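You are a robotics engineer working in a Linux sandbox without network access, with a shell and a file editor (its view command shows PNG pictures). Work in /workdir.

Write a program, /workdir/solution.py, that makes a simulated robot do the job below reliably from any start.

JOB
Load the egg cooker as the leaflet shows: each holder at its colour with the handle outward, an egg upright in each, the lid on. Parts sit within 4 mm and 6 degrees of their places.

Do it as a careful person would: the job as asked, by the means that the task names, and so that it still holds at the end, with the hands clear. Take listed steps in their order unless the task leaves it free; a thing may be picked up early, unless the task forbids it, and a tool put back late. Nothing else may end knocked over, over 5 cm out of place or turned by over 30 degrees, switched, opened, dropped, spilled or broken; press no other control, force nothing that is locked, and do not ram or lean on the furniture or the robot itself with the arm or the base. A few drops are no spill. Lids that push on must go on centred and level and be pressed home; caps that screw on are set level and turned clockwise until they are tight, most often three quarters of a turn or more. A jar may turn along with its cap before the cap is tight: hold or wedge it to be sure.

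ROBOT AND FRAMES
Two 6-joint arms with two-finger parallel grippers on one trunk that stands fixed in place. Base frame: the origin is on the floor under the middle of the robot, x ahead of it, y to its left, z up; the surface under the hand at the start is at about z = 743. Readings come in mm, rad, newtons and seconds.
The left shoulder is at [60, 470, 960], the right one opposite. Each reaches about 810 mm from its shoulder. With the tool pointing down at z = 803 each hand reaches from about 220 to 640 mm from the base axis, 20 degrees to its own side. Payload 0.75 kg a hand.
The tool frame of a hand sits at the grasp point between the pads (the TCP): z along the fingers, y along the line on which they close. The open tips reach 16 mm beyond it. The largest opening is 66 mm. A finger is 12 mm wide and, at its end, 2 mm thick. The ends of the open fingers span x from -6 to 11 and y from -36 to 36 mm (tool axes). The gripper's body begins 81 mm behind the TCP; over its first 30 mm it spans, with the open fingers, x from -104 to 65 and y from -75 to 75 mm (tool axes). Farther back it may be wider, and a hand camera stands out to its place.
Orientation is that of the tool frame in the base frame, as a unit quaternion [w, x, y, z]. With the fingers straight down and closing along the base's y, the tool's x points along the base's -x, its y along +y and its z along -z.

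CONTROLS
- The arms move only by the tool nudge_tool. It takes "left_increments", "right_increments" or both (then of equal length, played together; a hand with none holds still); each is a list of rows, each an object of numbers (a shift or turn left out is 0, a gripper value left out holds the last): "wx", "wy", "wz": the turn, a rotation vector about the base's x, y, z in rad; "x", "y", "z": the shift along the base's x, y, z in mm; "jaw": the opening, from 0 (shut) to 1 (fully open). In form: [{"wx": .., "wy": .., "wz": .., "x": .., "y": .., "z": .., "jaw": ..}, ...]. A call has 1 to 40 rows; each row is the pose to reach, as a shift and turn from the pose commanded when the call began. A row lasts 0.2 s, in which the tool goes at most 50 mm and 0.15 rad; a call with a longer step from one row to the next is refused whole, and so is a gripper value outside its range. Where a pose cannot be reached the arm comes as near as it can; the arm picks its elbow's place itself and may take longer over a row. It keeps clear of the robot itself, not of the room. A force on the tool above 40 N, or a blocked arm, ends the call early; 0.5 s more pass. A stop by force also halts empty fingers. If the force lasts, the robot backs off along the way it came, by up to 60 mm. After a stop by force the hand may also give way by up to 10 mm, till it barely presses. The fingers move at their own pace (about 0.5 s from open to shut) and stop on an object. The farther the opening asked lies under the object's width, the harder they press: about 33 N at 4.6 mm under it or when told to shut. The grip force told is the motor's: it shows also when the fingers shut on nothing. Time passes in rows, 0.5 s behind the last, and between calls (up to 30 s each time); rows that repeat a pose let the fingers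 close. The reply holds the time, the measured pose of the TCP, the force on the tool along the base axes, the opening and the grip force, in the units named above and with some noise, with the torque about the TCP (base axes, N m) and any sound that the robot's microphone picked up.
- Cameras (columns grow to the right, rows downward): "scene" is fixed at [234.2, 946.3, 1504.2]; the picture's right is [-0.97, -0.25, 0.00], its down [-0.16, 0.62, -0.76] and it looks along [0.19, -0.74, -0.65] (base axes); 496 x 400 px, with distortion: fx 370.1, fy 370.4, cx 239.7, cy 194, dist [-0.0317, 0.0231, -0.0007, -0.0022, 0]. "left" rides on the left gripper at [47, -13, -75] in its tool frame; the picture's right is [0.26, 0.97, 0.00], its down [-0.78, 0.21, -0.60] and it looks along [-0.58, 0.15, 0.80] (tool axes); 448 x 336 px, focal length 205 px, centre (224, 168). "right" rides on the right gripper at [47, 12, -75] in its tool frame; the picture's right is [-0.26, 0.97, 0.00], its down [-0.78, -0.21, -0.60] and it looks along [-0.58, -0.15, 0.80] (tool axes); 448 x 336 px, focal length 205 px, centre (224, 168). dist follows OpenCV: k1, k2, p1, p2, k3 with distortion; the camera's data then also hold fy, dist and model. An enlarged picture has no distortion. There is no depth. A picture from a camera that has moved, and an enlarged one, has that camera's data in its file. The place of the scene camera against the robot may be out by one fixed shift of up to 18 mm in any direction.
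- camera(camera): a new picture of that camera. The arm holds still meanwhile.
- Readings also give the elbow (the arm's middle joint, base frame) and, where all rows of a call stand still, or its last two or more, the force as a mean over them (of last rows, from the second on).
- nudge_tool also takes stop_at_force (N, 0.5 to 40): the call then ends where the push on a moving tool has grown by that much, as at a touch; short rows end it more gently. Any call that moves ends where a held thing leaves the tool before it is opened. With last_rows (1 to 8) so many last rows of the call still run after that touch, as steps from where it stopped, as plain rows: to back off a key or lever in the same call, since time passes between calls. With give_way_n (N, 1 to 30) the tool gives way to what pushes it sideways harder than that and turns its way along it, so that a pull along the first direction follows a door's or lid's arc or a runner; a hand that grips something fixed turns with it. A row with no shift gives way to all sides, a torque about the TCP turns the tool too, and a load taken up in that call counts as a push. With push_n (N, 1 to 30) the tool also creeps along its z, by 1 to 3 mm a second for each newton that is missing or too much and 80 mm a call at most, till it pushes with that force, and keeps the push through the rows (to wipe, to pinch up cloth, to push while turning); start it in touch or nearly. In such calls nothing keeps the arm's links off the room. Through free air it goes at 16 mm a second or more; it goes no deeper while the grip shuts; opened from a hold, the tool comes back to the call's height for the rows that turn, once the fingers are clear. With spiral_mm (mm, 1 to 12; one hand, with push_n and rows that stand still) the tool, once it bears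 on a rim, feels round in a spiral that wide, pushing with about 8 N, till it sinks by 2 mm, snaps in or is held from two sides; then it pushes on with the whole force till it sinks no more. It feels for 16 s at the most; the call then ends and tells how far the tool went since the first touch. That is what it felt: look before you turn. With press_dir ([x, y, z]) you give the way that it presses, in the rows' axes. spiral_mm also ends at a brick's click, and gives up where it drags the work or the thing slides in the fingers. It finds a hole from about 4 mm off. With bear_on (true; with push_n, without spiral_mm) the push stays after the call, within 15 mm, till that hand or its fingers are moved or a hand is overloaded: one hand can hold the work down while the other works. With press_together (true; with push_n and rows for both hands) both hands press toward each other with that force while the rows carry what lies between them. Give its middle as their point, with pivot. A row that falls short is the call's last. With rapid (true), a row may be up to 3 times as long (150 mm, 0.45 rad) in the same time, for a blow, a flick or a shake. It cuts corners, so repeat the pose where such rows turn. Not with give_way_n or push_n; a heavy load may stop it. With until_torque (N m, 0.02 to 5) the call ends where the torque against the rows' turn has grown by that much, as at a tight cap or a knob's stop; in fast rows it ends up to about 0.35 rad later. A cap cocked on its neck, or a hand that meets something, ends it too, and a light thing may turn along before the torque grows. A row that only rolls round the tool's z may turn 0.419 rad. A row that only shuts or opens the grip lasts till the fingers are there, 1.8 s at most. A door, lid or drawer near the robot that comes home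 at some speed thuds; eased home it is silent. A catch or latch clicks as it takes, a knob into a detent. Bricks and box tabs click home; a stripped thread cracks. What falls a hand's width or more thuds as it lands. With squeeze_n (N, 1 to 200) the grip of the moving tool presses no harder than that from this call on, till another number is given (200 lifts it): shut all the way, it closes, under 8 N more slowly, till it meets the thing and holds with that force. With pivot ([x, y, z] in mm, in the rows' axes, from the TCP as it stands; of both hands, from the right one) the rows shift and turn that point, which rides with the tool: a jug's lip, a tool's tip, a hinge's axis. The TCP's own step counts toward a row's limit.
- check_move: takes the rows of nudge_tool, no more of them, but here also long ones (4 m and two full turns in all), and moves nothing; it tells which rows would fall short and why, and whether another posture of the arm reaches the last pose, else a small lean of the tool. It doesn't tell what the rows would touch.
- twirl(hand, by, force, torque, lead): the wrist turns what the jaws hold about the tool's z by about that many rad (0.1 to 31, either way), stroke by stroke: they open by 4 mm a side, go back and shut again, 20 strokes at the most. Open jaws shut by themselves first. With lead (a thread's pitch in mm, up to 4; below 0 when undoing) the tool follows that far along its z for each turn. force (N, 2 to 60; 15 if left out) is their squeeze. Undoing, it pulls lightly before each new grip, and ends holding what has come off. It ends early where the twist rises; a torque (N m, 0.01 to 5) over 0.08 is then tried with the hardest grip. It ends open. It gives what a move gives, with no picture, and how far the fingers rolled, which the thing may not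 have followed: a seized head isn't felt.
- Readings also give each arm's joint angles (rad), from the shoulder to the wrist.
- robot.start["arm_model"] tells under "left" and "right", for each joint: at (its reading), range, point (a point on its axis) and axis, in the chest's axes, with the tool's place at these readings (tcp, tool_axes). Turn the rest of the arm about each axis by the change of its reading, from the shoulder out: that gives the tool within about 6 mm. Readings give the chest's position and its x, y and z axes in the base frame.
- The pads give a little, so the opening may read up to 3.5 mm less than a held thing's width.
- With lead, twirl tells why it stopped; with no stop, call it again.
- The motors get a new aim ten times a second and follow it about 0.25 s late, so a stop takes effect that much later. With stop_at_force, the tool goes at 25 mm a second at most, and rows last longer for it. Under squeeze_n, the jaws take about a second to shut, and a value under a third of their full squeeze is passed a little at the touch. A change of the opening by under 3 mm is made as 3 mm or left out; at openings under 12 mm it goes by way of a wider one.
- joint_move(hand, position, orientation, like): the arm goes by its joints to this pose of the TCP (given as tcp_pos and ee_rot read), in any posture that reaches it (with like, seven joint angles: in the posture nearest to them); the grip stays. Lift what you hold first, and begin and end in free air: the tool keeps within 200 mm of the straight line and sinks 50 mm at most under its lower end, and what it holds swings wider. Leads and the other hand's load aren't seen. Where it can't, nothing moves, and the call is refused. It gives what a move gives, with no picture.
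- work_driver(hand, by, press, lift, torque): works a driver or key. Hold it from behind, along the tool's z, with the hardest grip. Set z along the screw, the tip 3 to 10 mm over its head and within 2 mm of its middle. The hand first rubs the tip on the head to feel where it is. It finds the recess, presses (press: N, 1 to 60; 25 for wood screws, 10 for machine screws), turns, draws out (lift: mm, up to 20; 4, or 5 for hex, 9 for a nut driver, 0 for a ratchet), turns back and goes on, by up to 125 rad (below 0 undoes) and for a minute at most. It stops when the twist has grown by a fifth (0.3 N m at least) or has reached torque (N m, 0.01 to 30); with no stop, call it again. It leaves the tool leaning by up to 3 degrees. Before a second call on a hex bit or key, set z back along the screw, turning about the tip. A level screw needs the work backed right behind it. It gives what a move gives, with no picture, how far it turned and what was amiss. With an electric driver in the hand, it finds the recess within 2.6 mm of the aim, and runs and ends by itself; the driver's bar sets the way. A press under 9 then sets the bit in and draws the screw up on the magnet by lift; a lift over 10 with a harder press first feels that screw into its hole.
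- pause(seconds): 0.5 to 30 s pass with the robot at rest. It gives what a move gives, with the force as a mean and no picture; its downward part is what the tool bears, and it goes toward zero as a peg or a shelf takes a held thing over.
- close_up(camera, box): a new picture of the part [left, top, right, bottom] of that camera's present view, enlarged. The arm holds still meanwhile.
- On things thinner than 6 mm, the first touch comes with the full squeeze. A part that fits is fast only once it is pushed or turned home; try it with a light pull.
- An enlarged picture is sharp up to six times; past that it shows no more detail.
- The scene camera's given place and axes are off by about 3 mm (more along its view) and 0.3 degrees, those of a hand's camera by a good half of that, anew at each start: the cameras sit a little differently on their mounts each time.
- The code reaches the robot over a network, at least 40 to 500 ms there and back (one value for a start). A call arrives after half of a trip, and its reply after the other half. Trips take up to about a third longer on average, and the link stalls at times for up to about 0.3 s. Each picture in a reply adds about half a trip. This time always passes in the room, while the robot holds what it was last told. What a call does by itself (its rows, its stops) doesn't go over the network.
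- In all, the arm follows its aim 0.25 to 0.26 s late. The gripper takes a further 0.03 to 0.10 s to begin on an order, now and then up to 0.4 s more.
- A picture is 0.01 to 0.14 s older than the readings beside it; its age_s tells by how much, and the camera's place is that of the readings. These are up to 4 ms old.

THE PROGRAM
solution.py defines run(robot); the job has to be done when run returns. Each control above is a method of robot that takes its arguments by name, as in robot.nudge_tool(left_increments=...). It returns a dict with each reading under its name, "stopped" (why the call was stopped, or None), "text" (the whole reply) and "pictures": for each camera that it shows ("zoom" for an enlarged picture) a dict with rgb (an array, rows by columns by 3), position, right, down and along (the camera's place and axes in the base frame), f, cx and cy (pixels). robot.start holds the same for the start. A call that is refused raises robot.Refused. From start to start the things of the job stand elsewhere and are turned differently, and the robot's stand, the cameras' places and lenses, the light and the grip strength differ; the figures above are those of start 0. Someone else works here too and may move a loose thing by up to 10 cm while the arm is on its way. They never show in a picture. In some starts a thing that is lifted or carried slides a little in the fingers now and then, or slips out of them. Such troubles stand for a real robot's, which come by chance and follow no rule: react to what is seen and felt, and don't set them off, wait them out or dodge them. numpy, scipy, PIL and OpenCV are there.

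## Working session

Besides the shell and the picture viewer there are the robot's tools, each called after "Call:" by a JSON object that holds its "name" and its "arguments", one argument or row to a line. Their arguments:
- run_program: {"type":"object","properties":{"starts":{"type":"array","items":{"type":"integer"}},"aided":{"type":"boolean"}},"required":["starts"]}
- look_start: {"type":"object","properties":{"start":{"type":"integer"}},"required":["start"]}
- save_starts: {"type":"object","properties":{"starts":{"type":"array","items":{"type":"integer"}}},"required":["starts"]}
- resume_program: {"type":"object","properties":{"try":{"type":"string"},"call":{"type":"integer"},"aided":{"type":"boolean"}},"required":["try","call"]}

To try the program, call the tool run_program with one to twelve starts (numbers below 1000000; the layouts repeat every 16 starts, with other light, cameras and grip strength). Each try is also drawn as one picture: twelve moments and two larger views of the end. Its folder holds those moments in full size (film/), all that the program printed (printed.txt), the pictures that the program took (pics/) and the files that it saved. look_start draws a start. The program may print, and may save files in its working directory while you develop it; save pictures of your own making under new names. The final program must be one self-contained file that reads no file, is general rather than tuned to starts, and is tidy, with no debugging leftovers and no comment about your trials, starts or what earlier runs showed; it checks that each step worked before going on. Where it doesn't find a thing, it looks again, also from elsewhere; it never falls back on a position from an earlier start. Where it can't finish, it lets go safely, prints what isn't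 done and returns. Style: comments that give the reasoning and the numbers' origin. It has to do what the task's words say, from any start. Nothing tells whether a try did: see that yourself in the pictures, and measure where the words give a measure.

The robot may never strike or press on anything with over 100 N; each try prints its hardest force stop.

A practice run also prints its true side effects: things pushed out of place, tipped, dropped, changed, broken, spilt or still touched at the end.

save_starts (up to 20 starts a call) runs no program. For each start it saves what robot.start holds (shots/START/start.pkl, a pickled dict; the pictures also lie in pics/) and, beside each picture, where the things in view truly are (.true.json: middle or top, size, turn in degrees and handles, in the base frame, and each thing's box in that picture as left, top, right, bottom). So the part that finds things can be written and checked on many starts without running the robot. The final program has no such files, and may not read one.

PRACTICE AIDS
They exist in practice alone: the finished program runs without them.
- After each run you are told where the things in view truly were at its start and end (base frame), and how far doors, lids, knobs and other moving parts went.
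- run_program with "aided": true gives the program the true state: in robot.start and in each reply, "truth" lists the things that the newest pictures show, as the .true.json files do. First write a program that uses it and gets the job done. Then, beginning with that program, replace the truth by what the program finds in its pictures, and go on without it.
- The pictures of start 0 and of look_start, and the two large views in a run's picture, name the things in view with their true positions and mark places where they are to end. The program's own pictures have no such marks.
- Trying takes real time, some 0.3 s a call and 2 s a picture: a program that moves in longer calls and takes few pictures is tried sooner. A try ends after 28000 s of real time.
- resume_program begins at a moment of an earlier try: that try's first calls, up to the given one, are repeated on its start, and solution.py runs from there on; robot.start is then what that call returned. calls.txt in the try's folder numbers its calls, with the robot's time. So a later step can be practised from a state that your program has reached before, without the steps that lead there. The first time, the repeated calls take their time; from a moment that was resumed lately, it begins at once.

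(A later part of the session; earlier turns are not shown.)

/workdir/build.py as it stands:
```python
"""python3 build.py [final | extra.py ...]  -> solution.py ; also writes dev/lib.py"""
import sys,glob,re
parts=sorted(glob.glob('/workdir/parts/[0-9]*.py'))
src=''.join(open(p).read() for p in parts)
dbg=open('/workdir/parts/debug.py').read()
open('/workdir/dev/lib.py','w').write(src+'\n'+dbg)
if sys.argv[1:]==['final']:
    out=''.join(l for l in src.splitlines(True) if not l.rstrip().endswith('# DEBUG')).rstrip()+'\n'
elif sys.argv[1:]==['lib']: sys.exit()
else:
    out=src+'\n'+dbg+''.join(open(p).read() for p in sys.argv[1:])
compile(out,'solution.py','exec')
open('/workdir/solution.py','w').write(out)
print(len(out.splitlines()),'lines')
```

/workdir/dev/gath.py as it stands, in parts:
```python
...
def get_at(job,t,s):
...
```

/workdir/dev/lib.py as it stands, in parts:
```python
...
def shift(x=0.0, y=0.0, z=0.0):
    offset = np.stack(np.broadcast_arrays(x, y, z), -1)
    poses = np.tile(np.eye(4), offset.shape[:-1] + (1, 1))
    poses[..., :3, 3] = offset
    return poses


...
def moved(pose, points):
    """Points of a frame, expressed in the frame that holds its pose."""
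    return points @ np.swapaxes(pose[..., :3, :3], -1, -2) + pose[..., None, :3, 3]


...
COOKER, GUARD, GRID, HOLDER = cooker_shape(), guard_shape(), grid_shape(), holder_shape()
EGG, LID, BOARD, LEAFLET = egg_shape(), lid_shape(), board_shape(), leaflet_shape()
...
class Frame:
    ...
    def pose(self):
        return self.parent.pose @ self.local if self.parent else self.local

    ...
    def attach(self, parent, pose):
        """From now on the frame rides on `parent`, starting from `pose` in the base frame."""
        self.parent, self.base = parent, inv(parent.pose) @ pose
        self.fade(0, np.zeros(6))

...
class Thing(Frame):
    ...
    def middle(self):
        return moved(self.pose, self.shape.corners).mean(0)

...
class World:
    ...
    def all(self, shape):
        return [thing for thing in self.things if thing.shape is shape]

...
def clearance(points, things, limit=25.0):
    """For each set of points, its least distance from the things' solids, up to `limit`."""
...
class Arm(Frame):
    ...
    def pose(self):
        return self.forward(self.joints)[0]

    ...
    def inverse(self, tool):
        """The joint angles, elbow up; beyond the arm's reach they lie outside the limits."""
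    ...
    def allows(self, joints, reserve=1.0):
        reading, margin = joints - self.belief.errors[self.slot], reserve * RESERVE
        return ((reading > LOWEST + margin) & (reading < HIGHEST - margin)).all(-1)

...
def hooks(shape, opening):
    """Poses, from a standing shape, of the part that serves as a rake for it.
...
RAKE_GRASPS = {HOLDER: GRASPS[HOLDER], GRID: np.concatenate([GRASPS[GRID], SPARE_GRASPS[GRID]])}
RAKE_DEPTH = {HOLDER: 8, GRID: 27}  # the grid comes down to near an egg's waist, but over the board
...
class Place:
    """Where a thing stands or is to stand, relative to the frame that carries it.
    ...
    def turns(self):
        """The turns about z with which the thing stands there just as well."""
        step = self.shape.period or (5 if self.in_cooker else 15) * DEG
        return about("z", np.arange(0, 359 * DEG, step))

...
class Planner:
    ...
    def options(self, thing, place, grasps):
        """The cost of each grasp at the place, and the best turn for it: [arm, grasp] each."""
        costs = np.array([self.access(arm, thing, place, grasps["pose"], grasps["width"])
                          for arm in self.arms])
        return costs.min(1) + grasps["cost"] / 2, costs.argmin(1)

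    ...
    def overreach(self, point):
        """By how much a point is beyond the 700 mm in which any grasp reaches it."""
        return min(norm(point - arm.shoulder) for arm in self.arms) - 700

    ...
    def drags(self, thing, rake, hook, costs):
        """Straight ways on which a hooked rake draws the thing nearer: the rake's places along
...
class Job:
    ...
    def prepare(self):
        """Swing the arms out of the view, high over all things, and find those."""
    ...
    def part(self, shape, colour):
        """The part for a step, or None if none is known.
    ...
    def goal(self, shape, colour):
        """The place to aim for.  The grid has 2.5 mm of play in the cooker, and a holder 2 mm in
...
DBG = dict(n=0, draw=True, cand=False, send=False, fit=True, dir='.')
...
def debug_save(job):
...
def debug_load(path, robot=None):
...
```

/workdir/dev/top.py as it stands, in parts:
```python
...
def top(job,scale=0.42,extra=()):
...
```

```bash
cd /workdir && sed -n 150,294p parts/2_shapes.py; cat dev/gath.py dev/sim.py | head -150
```

```text
def cooker_shape():
    edges = [rectangle(0, 0, RIM, 102, 71, 4, -1), rectangle(0, 0, RIM - 2, 119.8, 91.7, 12),
             rectangle(0, 0, 0, 120, 92, 16)]
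    edges += [rectangle(x, side * MARK_ROW, RIM + 0.5, 16, 5.5, 4.5)
              for x in COLUMNS for side in SIDES]
    edges += [line((-100, -92.5, z), (100, -92.5, z), 16) for z in (35.4, 85)]   # the label
    edges += [line((x, -92.5, 35.4), (x, -92.5, 85), 6) for x in (-100, 100)]
    walls = []
    for side in SIDES:   # the upper outer edges are rounded, hence the narrower top layer
        walls += [box(0, side * 81.5, 120, 10.5, 0, RIM - 2), box(side * 111, 0, 9, 71, 0, RIM - 2),
                  box(0, side * 80, 117, 9, RIM - 3, RIM),
                  box(side * 109.5, 0, 7.5, 71, RIM - 3, RIM)]
    return Shape(edges, walls + [box(0, 0, 102, 71, 0, FLOOR), box(0, 0, 144, 12, 0, 5)])


def guard_shape():
    """Only a few of its holes are used, since they fit just as well a whole row further on."""
    edges = [circle(9.79 * i, 9.55 * j, GUARD_PLATE, 2.7, 4, -1)
             for i in range(-9, 10, 3) for j in ((-6, -2, 2, 6) if i % 2 else (-4, 4))]
    edges += [rectangle(0, 0, GUARD_PLATE - 1, 100.5, 69.5, 3)]    # its outline as seen aslant
    feet = [box(90 * i, 57 * j, 5, 5, 0, GUARD_PLATE - 2) for i in SIDES for j in SIDES]
    return Shape(edges + fin_edges(GUARD_PLATE, 34),
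                 [box(0, 0, 100, 69, GUARD_PLATE - 2, GUARD_PLATE),
                  box(0, 0, 22, 2, GUARD_PLATE, 34)] + feet, period=np.pi)


def grid_shape():
    """The light tops of its walls look 0.5 mm wider a side than they are.  Their feet stand in
    shadow, and so get few samples."""
    edges = fin_edges(27, 52) + [rectangle(0, 0, 27, 28, 12, 8)]
    walls = [box(0, 0, 22, 2, 27, 52), box(0, 0, 28, 12, 24, 27)]
    for y in (-ROW, ROW):
        edges += [rectangle(0, y, GRID_WALL, 100, 30, 7), rectangle(0, y, 0, 100, 30, 12, -1)]
        walls += [box(0, y + side * 28.25, 99.5, 1.25, 0, GRID_WALL) for side in SIDES]
        for x in COLUMNS:
            edges += [rectangle(x, y, GRID_WALL, 26.5, 26.5, 7, -1),
                      rectangle(x, y, 0, 26.5, 26.5, 40, 1)]
            walls += [box(x + side * 28.25, y, 1.25, 27, 0, GRID_WALL) for side in SIDES]
    return Shape(edges, walls, period=np.pi)


def holder_shape():
    edges = [rectangle(0, 0, RING, 25, 25, 4), rectangle(0, 0, 3, 25, 25, 7),
             circle(0, 0, RING, RING_HOLE, 28)]
    edges += [line((side * 6, 24, 24), (side * 6, 24, 86), 14) for side in SIDES]
    solids = [box(0, 0, 25, 25, 0, 3), box(0, 0, 25, 25, RING - 2, RING),
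              box(0, 24, 5.6, 1, 3, 88), box(0, KNOB[1], 9, 6, 88, 114)]
    falls = [about("y", 100 * DEG), about("y", -100 * DEG), about("x", 117 * DEG),
             about("x", -84 * DEG)]     # on a plate's edge and the handle
    leans = [*about("x", np.arange(-24, -80, -15) * DEG),   # mostly toward the heavy handle
             *about("y", np.array([-70, -45, 45, 70]) * DEG)]
    return Shape(edges, solids, toppled=falls, leaning=leans,
                 curved=(lambda way: KNOB + np.sign(way) * (6, 3, 10) + 3 * unit(way), 36))


def egg_shape():
    angle = np.linspace(0, np.pi, 120)
    radii = 21.37 * np.abs(np.sin(angle)) ** 1.07 * (1 + 0.15 * np.cos(angle))
    balls = [(0, 0, 20, 19.8), (0, 0, 25, 21.5), (0, 0, 34, 19), (0, 0, 43, 13.7)]
    return Shape(balls=balls, curved=(turned_body(radii, 28.5 * (1 - np.cos(angle))), 64),
                 period=0, toppled=[about("y", 90 * DEG)])


def lid_shape():
    edges = [rectangle(0, 0, 7.5, 114, 58, 6)]
    edges += [rectangle(side * 97.5, 0, LID_RIB, 3, 50, 8, 1) for side in SIDES]
    solids = [box(0, 0, 114, 58, LID_RIB, 9), box(0, 0, 9, 9, 9, 32)]
    solids += [box(side * 97.5, 0, 2.5, 50, 0, LID_RIB) for side in SIDES]
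    knob = turned_body((8.5, 10.2, 10.9, 10.9, 10.2, 8.5), (20, 20.7, 22.4, 29.6, 31.3, 32))
    return Shape(edges, solids, curved=(knob, 32), period=np.pi, clear=True)


def board_shape():
    holes = [circle(x, y, 20, 18, 8) for x in (-33, 33) for y in (-66, 0, 66)]
    return Shape([rectangle(0, 0, 20, 66, 100, 6), rectangle(0, 0, 0, 66, 100, 8)] + holes,
                 [box(0, 0, 66, 100, 0, 20)], period=np.pi)


def leaflet_shape():
    """A 420 x 302 mm card that leans back by 30 degrees, with the frames round its drawings."""
    def at(x, up):
        return x, up * np.sin(30 * DEG), up * np.cos(30 * DEG)
    edges = [line(at(-201, up), at(201, up), 20) for up in (0, 96, 184, 272, 302)]
    edges += [line(at(x, 8), at(x, 272), 16) for x in (-210, 0, 210)]
    edges += [line(at(x, 96), at(x, 272), 10) for x in (-100.5, 100.5)]
    steps = [(-210, at(0, up + 20)[1], at(0, up)[2], 210, 170, at(0, up + 20)[2])
             for up in range(0, 300, 20)]
    return Shape(edges, steps, clear=True)


COOKER, GUARD, GRID, HOLDER = cooker_shape(), guard_shape(), grid_shape(), holder_shape()
EGG, LID, BOARD, LEAFLET = egg_shape(), lid_shape(), board_shape(), leaflet_shape()
NAMES = {COOKER: "cooker", LEAFLET: "leaflet", GUARD: "element guard", GRID: "holder grid",
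         LID: "lid", BOARD: "egg board", HOLDER: "holder", EGG: "egg"}
# The robot's shoulders, with the margin that it keeps round them, and the plate that carries them,
# which overhangs the table (base frame).
PEDESTAL = Shape(boxes=[box(75, 0, 105, 605, 775, 835)]
                 + [box(60, 470 * side, 85, 85, 835, 1030) for side in SIDES], spacing=200)

# A finger in cross-sections: tool z, its x from and to, and its inner and outer face counted from
# half the opening.  The inner faces lean, so flat things are held by the very tips.
FINGER = np.array([(16, -3, 9, 0, 2), (0, -8, 12, 1.2, 8), (-15, -14, 15, 2.3, 14),
                   (-30, -19, 18, 3.4, 21), (-38, -22, 21, 4, 23.5), (-47, -25, 27, 4.7, 25.5),
                   (-57, -28, 28, 5.5, 26.5), (-66, -21, 21, 6, 26.5), (-73, -21, 21, 6.5, 26.5)])
TIP = np.array([3.0, 0, 16])    # midway between the finger tips, in the tool frame
FULL_OPENING = 66.0
# The rest of the hand: rail, its top plate, hand camera, the housing opposite, neck and wrist.
HAND = Shape(boxes=[box(0, 0, 19, 77, -100, -73), box(0, 0, 34, 45, -104, -95),
                    box(52, 0, 13, 26, -96, -74), box(-88, 0, 27, 27, -138, -93),
                    box(-14, 0, 28, 20, -135, -88), box(0, 0, 30, 30, -225, -135)], spacing=27)


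def finger_bounds(heights):
    return [np.interp(-heights, -FINGER[:, 0], column) for column in FINGER.T[1:]]


def finger_sections(opening, heights):
    """Points round both fingers at the given tool heights: [finger, height, point, xyz]."""
    low, high, inner, outer = finger_bounds(heights)
    ring = [np.c_[low + (high - low) * share, face + opening / 2, heights]
            for face in (inner, outer) for share in (0, 1 / 3, 2 / 3, 1)]
    return np.stack(ring, 1) * np.array([[1, -1, 1], [1, 1, 1]])[:, None, None]


def hand_distance(points, opening):
    """How far each set of points in the tool frame is from the fingers and the hand."""
    x, y, z = np.moveaxis(points, -1, 0)
    low, high, inner, outer = finger_bounds(z)
    y = np.abs(y) - np.reshape(opening, (-1, 1)) / 2
    gaps = np.array([np.maximum(low - x, x - high), np.maximum(inner - y, y - outer), z - TIP[2]])
    fingers = norm(np.maximum(gaps, 0), axis=0) + np.minimum(gaps.max(0), 0)
    return np.minimum(np.where(z < FINGER[-1, 0], np.inf, fingers),
                      HAND.distance(points.reshape(-1, 3)).reshape(z.shape)).min(1)


def hand_skin(opening):
    """Points that cover the fingers and the hand, for one opening or for many."""
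    heights = np.array([16, 10, 4, -2, -8, -14, -20, -27, -35, -45, -55, -66])
    fingers = finger_sections(0, heights).reshape(-1, 3)
    sides = np.repeat([-0.5, 0.5, 0], [len(fingers) // 2] * 2 + [len(HAND.skin)])
    return np.vstack([fingers, HAND.skin]) + np.multiply.outer(opening, np.outer(sides, (0, 1, 0)))


from top import *
def get_at(job,t,s):
    P=job.planner;w=job.world
    for _ in range(7):
        if not P.needs_raking(t): return
        t0=time.time();rake,places=P.raking(t)
        print(s,t,round(P.overreach(t.middle)),'by' if places else 'aside',rake,len(places),f'{time.time()-t0:.0f}s',end=' ',flush=True)
        get_at(job,rake,s)
        for _ in range(5):
            st=job.place_of(rake,places);arm,g,stop=P.first_leg(rake,st,places or [st]);print(arm.side,g['width'],round(last['cost']),end=' ')
            if not stop: break
            rake.attach(w.table,stop.pose)
        if places: t.attach(w.table,places[-1].pose@inv(places[0].local));print('now',t.middle,round(P.overreach(t.middle)),end='')
        rake.attach(w.table,next(P.stops(rake,None if rake.shape is GRID else arm)).pose);print(' ->',rake.pose[:2,3])
for s in map(int,sys.argv[1:]):
    job=make(s);P=job.planner;w=job.world
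    for n,shape in ((0,EGG),(None,GRID),(1,HOLDER)):
        if n is not None: th=job.part(*STEPS[n]);g=job.goal(*STEPS[n]);th.attach(g.parent,g.pose)
        far={t:P.overreach(t.middle)-80*(t.shape is EGG) for t in w.all(shape)}
        for t in sorted(far,key=far.get):
            try:
                if far[t]>0: get_at(job,t,s)
            except Trouble as e: print(s,t,e)
from lib import *
import lib,json,sys,time
from layouts import layout
DBG.update(draw=False,screen=True,fit=False); lib.debug_say=lambda *a:None
K=pickle.load(open('/workdir/dev/cookers.pkl','rb'))
class R: pass
last={}
def dp(self, thing, taking, leaving, costs, places, target, arm, grasp): last.update(cost=costs.min(),take=taking.min(),leave=leaving[0].min(),n=len(places),g=grasp.copy())
lib.debug_plan=dp
def make(s):
    r=R();r.start=pickle.load(open(f'/workdir/shots/{s}/start.pkl','rb'));job=Job(r);w=job.world;z=K[s]['z']
    w.table.base=shift(z=z)
    for a in job.arms: a.reading=a.parked.copy()
    c=K[s]['cooker'];c=flat(*c[:2,3],z,yaw_of(c));l=K[s].get('leaflet',c@shift(80,200));l=flat(*l[:2,3],z,yaw_of(l))
    w.things+=[Thing(COOKER,w.table,c),Thing(LEAFLET,w.table,l)]
    for t in layout(s):
        shape=[k for k,n in NAMES.items() if n.split()[-1]==t['name'].split()[-1]][0]
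        if shape is LEAFLET: continue
        p=flat(*t['centre'][:2],z,t['yaw']*DEG)
        if shape is HOLDER: p=p@shift(y=-5)
        if shape is EGG and t['centre'][2]>np.median([u['centre'][2] for u in layout(s) if 'egg holder' in u['name']])-57+31: p=shift(z=6)@p
        th=Thing(shape,w.table,p);w.things.append(th)
        if shape is HOLDER: th.votes[t['name'].split()[0]]=1
    if not w.all(BOARD):
        for k in K:
            b=[t for t in layout(k) if t['name']=='egg board'] if k%16==s%16 else []
            if b:
                p=c@inv(K[k]['cooker'])@flat(*b[0]['centre'][:2],K[k]['z'],b[0]['yaw']*DEG);w.things.append(Thing(BOARD,w.table,flat(*p[:2,3],z,yaw_of(p))));break
    job.cells=dict(zip(COLOURS,[(x,side) for side in (1,-1) for x in COLUMNS]))
    return job
def bring(job,step,thing=None):
    thing=thing or job.part(*step);goal=job.goal(*step);out=''
    for _ in range(6):
        t=time.time()
        try: arm,g,target=job.planner.first_leg(thing,job.place_of(thing,[goal]),[goal]);target=target or goal
        except Trouble: out+='NOWAY';break
        out+=f"{arm.side[0].upper()}{last['take']:.0f}" + (f"[{time.time()-t:.0f}s]" if time.time()-t>15 else '')
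        thing.attach(target.parent,target.pose)
        if target is goal: out+=f">{last['leave']:.0f}"+(f"w{g['width']:.0f}" if thing.shape is HOLDER else f"(r{np.arcsin(g['pose'][2,1])/DEG:.0f},z{moved(g['pose'],TIP)[0,2]-24.5:.0f})" if thing.shape is EGG and last['leave']>3 else '');break
    thing.attach(goal.parent,goal.rest)
    return out+(f'd{goal.drop:.0f}' if goal.drop else '')
STEPS=list(dict.fromkeys(itertools.chain(*STAGES)))
if __name__=='__main__':
    for s in map(int,sys.argv[1:]):
        job=make(s);print(s,*[bring(job,st) for st in STEPS],flush=True)
```

```bash
cd /workdir && awk '$2>2250 && $2<2720' runs/058_start930009/calls.txt | awk '{printf "%s:%s:%s ", $1,$2,substr($4,1,3)}' | fold -w 3000 | tail -3; ls runs/058_start930009 | head; ls runs/058_start930009/pics | wc -l;  ls runs/058_start930009/pics | tail -4
```

```text
1141:2252.8:nud 1142:2257.1:nud 1143:2257.2:cam 1144:2263.4:nud 1145:2268.2:nud 1146:2272.9:nud 1147:2277.7:nud 1148:2277.8:cam 1149:2283.7:nud 1150:2288.5:nud 1151:2293.1:nud 1152:2293.1:cam 1153:2299.4:nud 1154:2304.1:nud 1155:2308.9:nud 1156:2309.0:cam 1157:2315.6:nud 1158:2320.6:nud 1159:2325.6:nud 1160:2325.6:cam 1161:2331.4:nud 1162:2335.8:nud 1163:2339.8:nud 1164:2339.8:cam 1165:2345.9:nud 1166:2351.1:nud 1167:2351.1:cam 1168:2357.0:nud 1169:2361.4:nud 1170:2365.7:nud 1171:2371.1:nud 1172:2371.2:cam 1173:2376.3:nud 1174:2379.9:nud 1175:2379.9:cam 1176:2384.6:nud 1177:2384.6:cam 1178:2391.6:nud 1179:2397.3:nud 1180:2397.5:cam 1181:2404.2:nud 1182:2409.5:nud 1183:2414.9:nud 1184:2415.0:cam 1185:2421.1:nud 1186:2425.6:nud 1187:2430.2:nud 1188:2430.3:cam 1189:2436.9:nud 1190:2441.9:nud 1191:2441.9:cam 1192:2448.6:nud 1193:2453.4:nud 1194:2453.4:cam 1195:2459.8:nud 1196:2464.4:nud 1197:2468.9:nud 1198:2469.0:cam 1199:2474.5:nud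 1200:2478.7:nud 1201:2482.8:nud 1202:2482.9:cam 1203:2488.2:nud 1204:2492.1:nud 1205:2492.2:cam 1206:2498.3:nud 1207:2503.7:nud 1208:2503.8:cam 1209:2509.6:nud 1210:2514.8:nud 1211:2519.7:nud 1212:2524.7:nud 1213:2524.8:cam 1214:2526.2:joi 1215:2526.9:joi 1216:2531.7:nud 1217:2536.5:nud 1218:2541.3:nud 1219:2541.3:clo 1220:2541.4:clo 1221:2541.6:clo 1222:2541.7:clo 1223:2541.8:clo 1224:2541.9:clo 1225:2542.0:clo 1226:2542.1:clo 1227:2542.2:clo 1228:2542.4:clo 1229:2542.5:clo 1230:2542.6:clo 1231:2542.7:clo 1232:2543.0:clo 1233:2543.1:clo 1234:2543.2:clo 1235:2543.3:clo 1236:2543.5:clo 1237:2543.6:clo 1238:2554.8:nud 1239:2554.9:cam 1240:2561.8:nud 1241:2567.0:nud 1242:2567.0:cam 1243:2574.0:nud 1244:2579.3:nud 1245:2585.1:nud 1246:2585.1:cam 1247:2591.5:nud 1248:2591.5:cam 1249:2597.3:nud 1250:2601.3:nud 1251:2606.3:nud 1252:2606.3:cam 1253:2611.6:nud 1254:2615.4:nud 1255:2615.4:cam 1256:2622.4:nud 1257:2622.5:cam 1258:2629.1:nud 1259:2634.7:nud 1260:2634.8:cam 1261:2640.8:nud 1262:2644.9:nud 1263:2648.9:nud 1264:2652.3:nud 1265:2655.7:nud 1266:2655.7:cam 1267:2661.8:nud 1268:2666.3:nud 1269:2670.7:nud 1270:2670.8:cam 1271:2677.4:nud 1272:2682.6:nud 1273:2682.7:cam 1274:2688.2:nud 1275:2692.4:nud 1276:2696.6:nud 1277:2696.6:cam 1278:2702.7:nud 1279:2707.4:nud 1280:2712.2:nud 1281:2715.6:nud 1282:2718.8:nud 1283:2718.8:cam calls.txt
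film
film.png
pics
printed.txt
solution.py
1456
996_right.json
996_right.png
997_zoom.json
997_zoom.png
```

```bash
cd /workdir && export OMP_NUM_THREADS=1 && cat > dev/t_prep.py <<'EOF'
DBG.update(settle=False, eggs=False, cap=9000, draw=False)
def run(robot):
    job = Job(robot)
    job.prepare()
    debug_save(job)
    print([(str(t), t.middle.round()) for t in job.world.things])
EOF
python3 build.py dev/t_prep.py; sed -n 1,8p runs/058_start930000/calls.txt; cat dev/top.py | head -20
```

```text
2517 lines
1 0.8 s joint_move
2 1.6 s joint_move
3 6.2 s nudge_tool
4 10.6 s nudge_tool
5 14.9 s nudge_tool
6 18.9 s nudge_tool
7 19.1 s close_up
8 19.3 s close_up
from sim import *
def top(job,scale=0.42,extra=()):
    im=np.full((int(900*scale),int(1700*scale),3),255,np.uint8)
    px=lambda p:np.c_[(850-p[:,1])*scale,(950-p[:,0])*scale].astype(int)
    for a in job.arms:
        for r in (700,750,820): cv2.circle(im,tuple(px(a.shoulder[None])[0].tolist()),int(r*scale),(200,200,200),1)
    for t in job.world.things:
        col={EGG:(0,120,220),HOLDER:(200,0,0),GRID:(0,150,0),GUARD:(100,100,100),LID:(200,0,200)}.get(t.shape,(0,0,0))
        for p in px(moved(t.pose,t.shape.skin)): cv2.circle(im,tuple(p.tolist()),0,col,-1)
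    for pts in extra:
        for p in px(pts): cv2.circle(im,tuple(p.tolist()),0,(0,0,255),-1)
    return im
if __name__=='__main__':
    ims=[top(make(int(s))) for s in sys.argv[1:]]
    for im,s in zip(ims,sys.argv[1:]): cv2.putText(im,s,(5,20),0,0.6,(0,0,0))
    cv2.imwrite('/tmp/top.png',np.vstack([np.hstack(ims[i:i+2]) for i in range(0,len(ims),2)]))
```

Call:
{"name": "resume_program", "arguments": {
  "try": "058_start930000",
  "call": 2
}}

```text
start 930000: the program crashed; ended at 2 s after 0 calls; force stops 0; side effects: none; picture: runs/059_start930000/film.png
truly, at the start (base frame, mm): element guard middle [368.0, 327.0, 765.0], turned 39.0 degrees; holder grid middle [661.0, 406.0, 774.0], turned 69.0 degrees; red egg holder middle [738.0, -118.0, 805.0], turned 75.0 degrees; brown egg middle [600.0, -350.0, 782.0], turned -63.0 degrees; yellow egg holder middle [435.0, 96.0, 805.0], turned -119.0 degrees; brown egg middle [630.0, -408.0, 782.0], turned -63.0 degrees; green egg holder middle [649.0, -157.0, 805.0], turned 117.0 degrees; brown egg middle [659.0, -320.0, 782.0], turned -63.0 degrees; blue egg holder middle [561.0, -206.0, 805.0], turned -83.0 degrees; brown egg middle [689.0, -378.0, 782.0], turned -63.0 degrees; white egg holder middle [687.0, 3.0, 805.0], turned -50.0 degrees; brown egg middle [872.0, -215.0, 776.0], turned -164.0 degrees; black egg holder middle [461.0, -148.0, 805.0], turned 152.0 degrees; brown egg middle [797.0, -197.0, 776.0], turned -104.0 degrees; cooker lid middle [764.0, 647.0, 764.0], turned -176.0 degrees
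truly, at the end (base frame, mm): element guard middle [368.0, 327.0, 765.0], turned 39.0 degrees; holder grid middle [661.0, 406.0, 774.0], turned 69.0 degrees; red egg holder middle [738.0, -118.0, 805.0], turned 75.0 degrees; brown egg middle [600.0, -350.0, 782.0], turned -63.0 degrees; yellow egg holder middle [435.0, 96.0, 805.0], turned -119.0 degrees; brown egg middle [630.0, -408.0, 782.0], turned -63.0 degrees; green egg holder middle [649.0, -157.0, 805.0], turned 117.0 degrees; brown egg middle [659.0, -320.0, 782.0], turned -63.0 degrees; blue egg holder middle [561.0, -206.0, 805.0], turned -83.0 degrees; brown egg middle [689.0, -378.0, 782.0], turned -63.0 degrees; white egg holder middle [687.0, 3.0, 805.0], turned -50.0 degrees; brown egg middle [872.0, -215.0, 776.0], turned -164.0 degrees; black egg holder middle [461.0, -148.0, 805.0], turned 152.0 degrees; brown egg middle [797.0, -197.0, 776.0], turned -104.0 degrees; cooker lid middle [764.0, 647.0, 764.0], turned -176.0 degrees
Traceback (most recent call last):
  File "solution.py", line 2514, in run
    job = Job(robot)
  File "solution.py", line 2141, in __init__
    self.arms = [Arm(robot, self.world, side) for side in ("left", "right")]
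                 ~~~^^^^^^^^^^^^^^^^^^^^^^^^^
  File "solution.py", line 1028, in __init__
    self.camera = Camera(robot, side, world.belief, self.tool, doubt(1.7, 2.2, 0.2, 0.2))
                  ~~~~~~^^^^^^^^^^^^^^^^^^^^^^^^^^^^^^^^^^^^^^^^^^^^^^^^^^^^^^^^^^^^^^^^^
  File "solution.py", line 962, in __init__
    picture = robot.start["pictures"][name]
              ~~~~~~~~~~~~~~~~~~~~~~~^^^^^^
KeyError: 'left'
```

Call:
{"name": "run_program", "arguments": {
  "starts": [930000,930009],
  "aided": true
}}

```text
start 930000: the program ran to its end; ended at 226 s after 102 calls; force stops 0; side effects: none; picture: runs/060_start930000/film.png
truly, at the start (base frame, mm): element guard middle [368.0, 327.0, 765.0], turned 39.0 degrees; holder grid middle [661.0, 406.0, 774.0], turned 69.0 degrees; red egg holder middle [738.0, -118.0, 805.0], turned 75.0 degrees; brown egg middle [600.0, -350.0, 782.0], turned -63.0 degrees; yellow egg holder middle [435.0, 96.0, 805.0], turned -119.0 degrees; brown egg middle [630.0, -408.0, 782.0], turned -63.0 degrees; green egg holder middle [649.0, -157.0, 805.0], turned 117.0 degrees; brown egg middle [659.0, -320.0, 782.0], turned -63.0 degrees; blue egg holder middle [561.0, -206.0, 805.0], turned -83.0 degrees; brown egg middle [689.0, -378.0, 782.0], turned -63.0 degrees; white egg holder middle [687.0, 3.0, 805.0], turned -50.0 degrees; brown egg middle [872.0, -215.0, 776.0], turned -164.0 degrees; black egg holder middle [461.0, -148.0, 805.0], turned 152.0 degrees; brown egg middle [797.0, -197.0, 776.0], turned -104.0 degrees; cooker lid middle [764.0, 647.0, 764.0], turned -176.0 degrees
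truly, at the end (base frame, mm): element guard middle [368.0, 327.0, 765.0], turned 39.0 degrees; holder grid middle [661.0, 406.0, 774.0], turned 69.0 degrees; red egg holder middle [738.0, -118.0, 805.0], turned 75.0 degrees; brown egg middle [600.0, -350.0, 782.0], turned -63.0 degrees; yellow egg holder middle [435.0, 96.0, 805.0], turned -119.0 degrees; green egg holder middle [649.0, -157.0, 805.0], turned 117.0 degrees; brown egg middle [659.0, -320.0, 782.0], turned -63.0 degrees; blue egg holder middle [561.0, -206.0, 805.0], turned -83.0 degrees; brown egg middle [689.0, -378.0, 782.0], turned -63.0 degrees; white egg holder middle [687.0, 3.0, 805.0], turned -50.0 degrees; brown egg middle [872.0, -215.0, 776.0], turned -164.0 degrees; black egg holder middle [461.0, -148.0, 805.0], turned 152.0 degrees; brown egg middle [797.0, -197.0, 776.0], turned -104.0 degrees; cooker lid middle [764.0, 647.0, 764.0], turned -176.0 degrees; egg board middle [674.0, -349.0, 758.0], turned -63.0 degrees
[('cooker', array([585., 147., 803.])), ('leaflet', array([929., 175., 878.])), ('element guard', array([370., 328., 765.])), ('holder grid', array([664., 407., 774.])), ('lid', array([768., 649., 764.])), ('egg', array([ 875., -216.,  777.])), ('egg', array([ 800., -198.,  777.])), ('egg', array([ 665., -327.,  777.])), ('egg', array([ 606., -358.,  777.])), ('egg', array([ 695., -386.,  777.])), ('egg', array([ 636., -416.,  777.])), ('blue holder', array([ 564., -206.,  805.])), ('green holder', array([ 652., -157.,  805.])), ('black holder', array([ 463., -147.,  805.])), ('yellow holder', array([437.,  97., 805.])), ('red holder', array([ 741., -118.,  805.])), ('egg board', array([ 677., -349.,  758.])), ('white holder', array([690.,   3., 805.]))]

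start 930009: the program ran to its end; ended at 130 s after 50 calls; force stops 0; side effects: none; picture: runs/060_start930009/film.png
truly, at the start (base frame, mm): element guard middle [308.0, 450.0, 765.0], turned -97.0 degrees; holder grid middle [521.0, 484.0, 774.0], turned 110.0 degrees; red egg holder middle [670.0, 38.0, 805.0], turned -57.0 degrees; brown egg middle [520.0, -238.0, 782.0], turned -68.0 degrees; yellow egg holder middle [326.0, 115.0, 805.0], turned 30.0 degrees; brown egg middle [545.0, -299.0, 782.0], turned -68.0 degrees; green egg holder middle [530.0, -35.0, 805.0], turned 128.0 degrees; brown egg middle [581.0, -213.0, 782.0], turned -68.0 degrees; blue egg holder middle [538.0, -113.0, 805.0], turned -84.0 degrees; brown egg middle [606.0, -274.0, 782.0], turned -68.0 degrees; white egg holder middle [581.0, 59.0, 805.0], turned -77.0 degrees; brown egg middle [730.0, -152.0, 776.0], turned 106.0 degrees; black egg holder middle [315.0, -14.0, 805.0], turned -149.0 degrees; brown egg middle [667.0, -249.0, 782.0], turned -68.0 degrees; cooker lid middle [443.0, 723.0, 764.0], turned 99.0 degrees
truly, at the end (base frame, mm): element guard middle [308.0, 450.0, 765.0], turned -97.0 degrees; holder grid middle [521.0, 484.0, 774.0], turned 110.0 degrees; red egg holder middle [670.0, 38.0, 805.0], turned -57.0 degrees; brown egg middle [520.0, -238.0, 782.0], turned -68.0 degrees; yellow egg holder middle [326.0, 115.0, 805.0], turned 30.0 degrees; brown egg middle [545.0, -299.0, 782.0], turned -68.0 degrees; green egg holder middle [530.0, -35.0, 805.0], turned 128.0 degrees; brown egg middle [581.0, -213.0, 782.0], turned -68.0 degrees; blue egg holder middle [538.0, -113.0, 805.0], turned -84.0 degrees; brown egg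 middle [606.0, -274.0, 782.0], turned -68.0 degrees; white egg holder middle [581.0, 59.0, 805.0], turned -77.0 degrees; brown egg middle [730.0, -152.0, 776.0], turned 106.0 degrees; black egg holder middle [315.0, -14.0, 805.0], turned -149.0 degrees; brown egg middle [667.0, -249.0, 782.0], turned -68.0 degrees; cooker lid middle [443.0, 723.0, 764.0], turned 99.0 degrees
[('cooker', array([482., 215., 803.])), ('leaflet', array([789., 292., 878.])), ('element guard', array([310., 451., 765.])), ('holder grid', array([523., 485., 774.])), ('lid', array([446., 724., 765.])), ('egg board', array([ 596., -243.,  758.])), ('egg', array([ 733., -150.,  777.])), ('egg', array([ 522., -237.,  783.])), ('egg', array([ 670., -248.,  783.])), ('egg', array([ 548., -298.,  783.])), ('egg', array([ 609., -272.,  783.])), ('egg', array([ 584., -211.,  783.])), ('red holder', array([673.,  39., 805.])), ('green holder', array([532., -34., 805.])), ('yellow holder', array([328., 117., 805.])), ('blue holder', array([ 541., -112.,  805.])), ('white holder', array([583.,  60., 805.])), ('black holder', array([317., -12., 805.]))]
```

```bash
cd /workdir && export OMP_NUM_THREADS=1 && python3 build.py lib && cat > dev/far1.py <<'EOF'
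from top import *
job=debug_load('/workdir/runs/060_start930000/job00.pkl');P=job.planner;w=job.world
print([a.shoulder for a in job.arms],w.height)
egg=max(w.all(EGG),key=lambda e:e.middle[0]);print(P.overreach(egg.middle))
im1=top(job,0.55)
keep=[t for t in w.things if t.shape in (COOKER,LEAFLET,BOARD,GRID,LID) or t is egg]
w.things[:]=keep
rake=w.all(GRID)[0];grasps=RAKE_GRASPS[GRID]
ex=[]
for k,hook in enumerate(hooks(EGG,None)):
    c=P.options(rake,Place(GRID,egg,hook,RAKE_DEPTH[GRID]),grasps)[0]
    others=[o for o in P.others(egg) if o is not rake]
    cl=clearance(moved(egg.pose@hook,GRID.skin),others)
    d=list(P.drags(egg,rake,hook,c)) if np.isfinite(c.min()) else []
    tools=egg.pose@hook@Place(GRID,egg,hook).turns()[:,None]@grasps['pose']
    n=job.arms[1].allows(job.arms[1].inverse(tools),0.2).sum()
    if n: print(k,n,round(c.min(),1),round(float(cl),1),[(len(p),round(x.min(),1)) for p,x in d]); ex.append(moved(egg.pose@hook,GRID.corners))
cv2.imwrite('/tmp/top.png',np.vstack([im1,top(job,0.55,ex)]))
EOF
cd dev && python3 far1.py
```

```text
[array([ 60.3, 470.8, 960.7]), array([  61.8, -468.6,  959.3])] 748.1662512103018
170.97962758390156
19 1 19.7 16.5 [(6, np.float64(31.7)), (7, np.float64(27.8)), (8, np.float64(inf)), (6, np.float64(27.8)), (7, np.float64(22.9)), (8, np.float64(inf))]
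25 12 2.7 8.7 [(8, np.float64(15.4)), (6, np.float64(14.7)), (7, np.float64(10.8)), (8, np.float64(7.0)), (6, np.float64(10.8)), (7, np.float64(5.9)), (8, np.float64(6.2))]
26 7 3.8 8.7 [(8, np.float64(16.5)), (6, np.float64(15.8)), (7, np.float64(11.9)), (8, np.float64(8.0)), (6, np.float64(12.8)), (7, np.float64(7.9)), (8, np.float64(8.2))]
27 4 3.8 8.7 [(8, np.float64(16.7)), (6, np.float64(16.1)), (7, np.float64(12.1)), (8, np.float64(22.7)), (6, np.float64(26.5)), (7, np.float64(inf))]
28 12 3.7 8.7 [(8, np.float64(16.7)), (6, np.float64(16.0)), (7, np.float64(26.5)), (8, np.float64(inf)), (6, np.float64(26.5)), (7, np.float64(inf))]
29 4 4.0 8.7 [(6, np.float64(30.6)), (7, np.float64(inf)), (6, np.float64(26.6)), (7, np.float64(21.7)), (8, np.float64(22.1))]
30 4 4.0 8.7 [(8, np.float64(31.3)), (6, np.float64(16.0)), (7, np.float64(12.1)), (8, np.float64(8.2)), (6, np.float64(12.1)), (7, np.float64(7.2)), (8, np.float64(7.5))]
```

View /tmp/top.png

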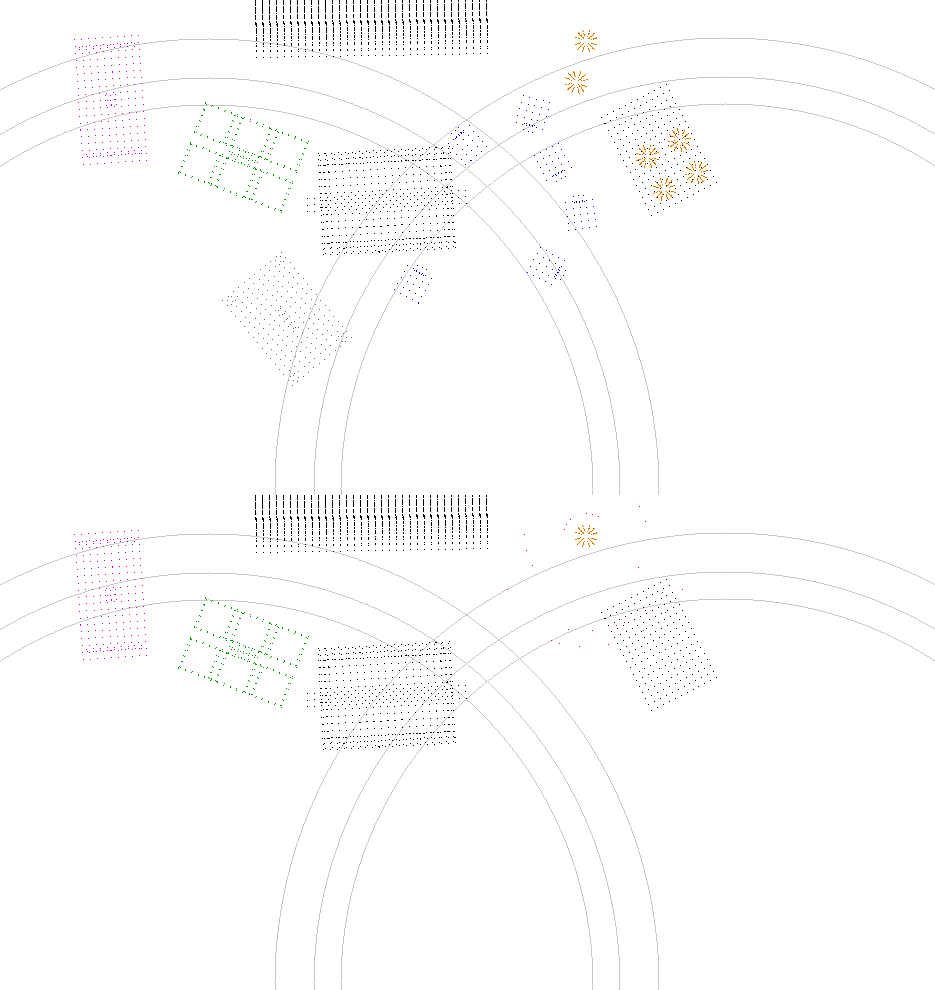

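```bash
cd /workdir && export OMP_NUM_THREADS=1 && cat > dev/far2.py <<'EOF'
import sys; args=sys.argv[1:]; sys.argv=sys.argv[:1]
from gath import *
job=debug_load('/workdir/runs/060_start930000/job00.pkl');P=job.planner;w=job.world
if args:
    for e in w.all(EGG):
        if e.middle[1]<-300: e.attach(w.table,shift(-3,7,6)@e.pose)
th=job.part(*STEPS[0]);g=job.goal(*STEPS[0]);th.attach(g.parent,g.pose)
far={t:P.overreach(t.middle)-80 for t in w.all(EGG)}
ims=[]
for t in sorted(far,key=far.get):
    if far[t]>0:
        for _ in range(2):
            try: get_at(job,t,0)
            except Trouble as e: print(t,e);break
        ims.append(top(job,0.55))
debug_save(job)
cv2.imwrite('/tmp/top.png',np.vstack(ims))
EOF
cd dev && sed -i 's/^debug_save(job)$//' far2.py && timeout 570 python3 far2.py 1
```

```text
0 egg 107 aside red holder 0 1s right 20.0 8  -> [ 365. -315.]
0 egg 107 aside green holder 0 1s right 18.0 2  -> [ 305. -165.]
0 egg 107 by holder grid 6 4s egg no hand can bring the holder grid to its place
0 egg 171 aside egg 0 1s right 43.0 1  -> [ 260. -300.]
0 egg 171 aside egg 0 1s right 43.0 2  -> [ 470. -360.]
egg no hand can get at the egg
```

View /tmp/top.png

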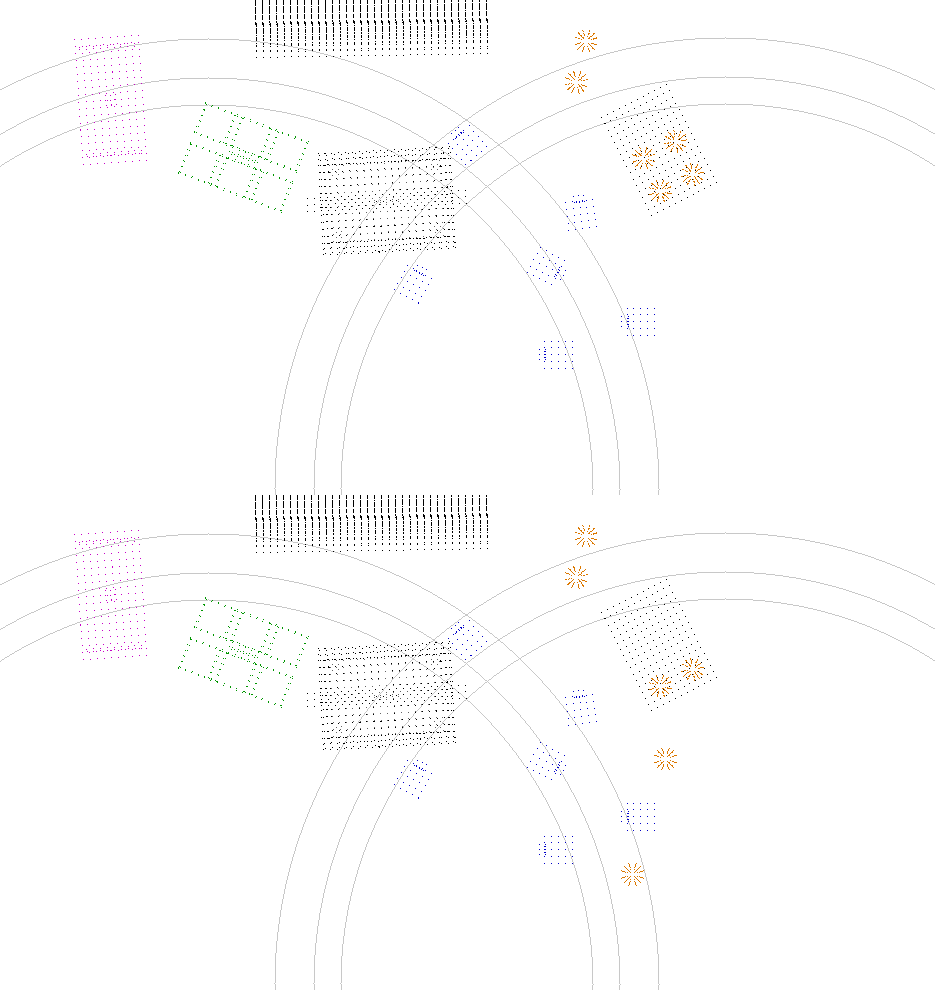

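```bash
cd /workdir && ls runs/058_start930000/film | head -20
```

```text
00_0s.png
01_132s.png
02_214s.png
03_426s.png
04_833s.png
05_1152s.png
06_1596s.png
07_1969s.png
08_2705s.png
09_3693s.png
10_4094s.png
11_4713s.png
```

```bash
cd /workdir && python3 -c "
import cv2,numpy as np
d='runs/058_start930000/film/'
ims=[cv2.imread(d+n) for n in ('03_426s.png','04_833s.png','05_1152s.png','07_1969s.png')]
print(ims[0].shape)
ims=[cv2.resize(i[40:330,170:],None,fx=1.9,fy=1.9,interpolation=cv2.INTER_CUBIC) for i in ims]
cv2.imwrite('/tmp/a.png',np.vstack([np.hstack(ims[:2]),np.hstack(ims[2:])]))"
```

```text
(400, 640, 3)
```

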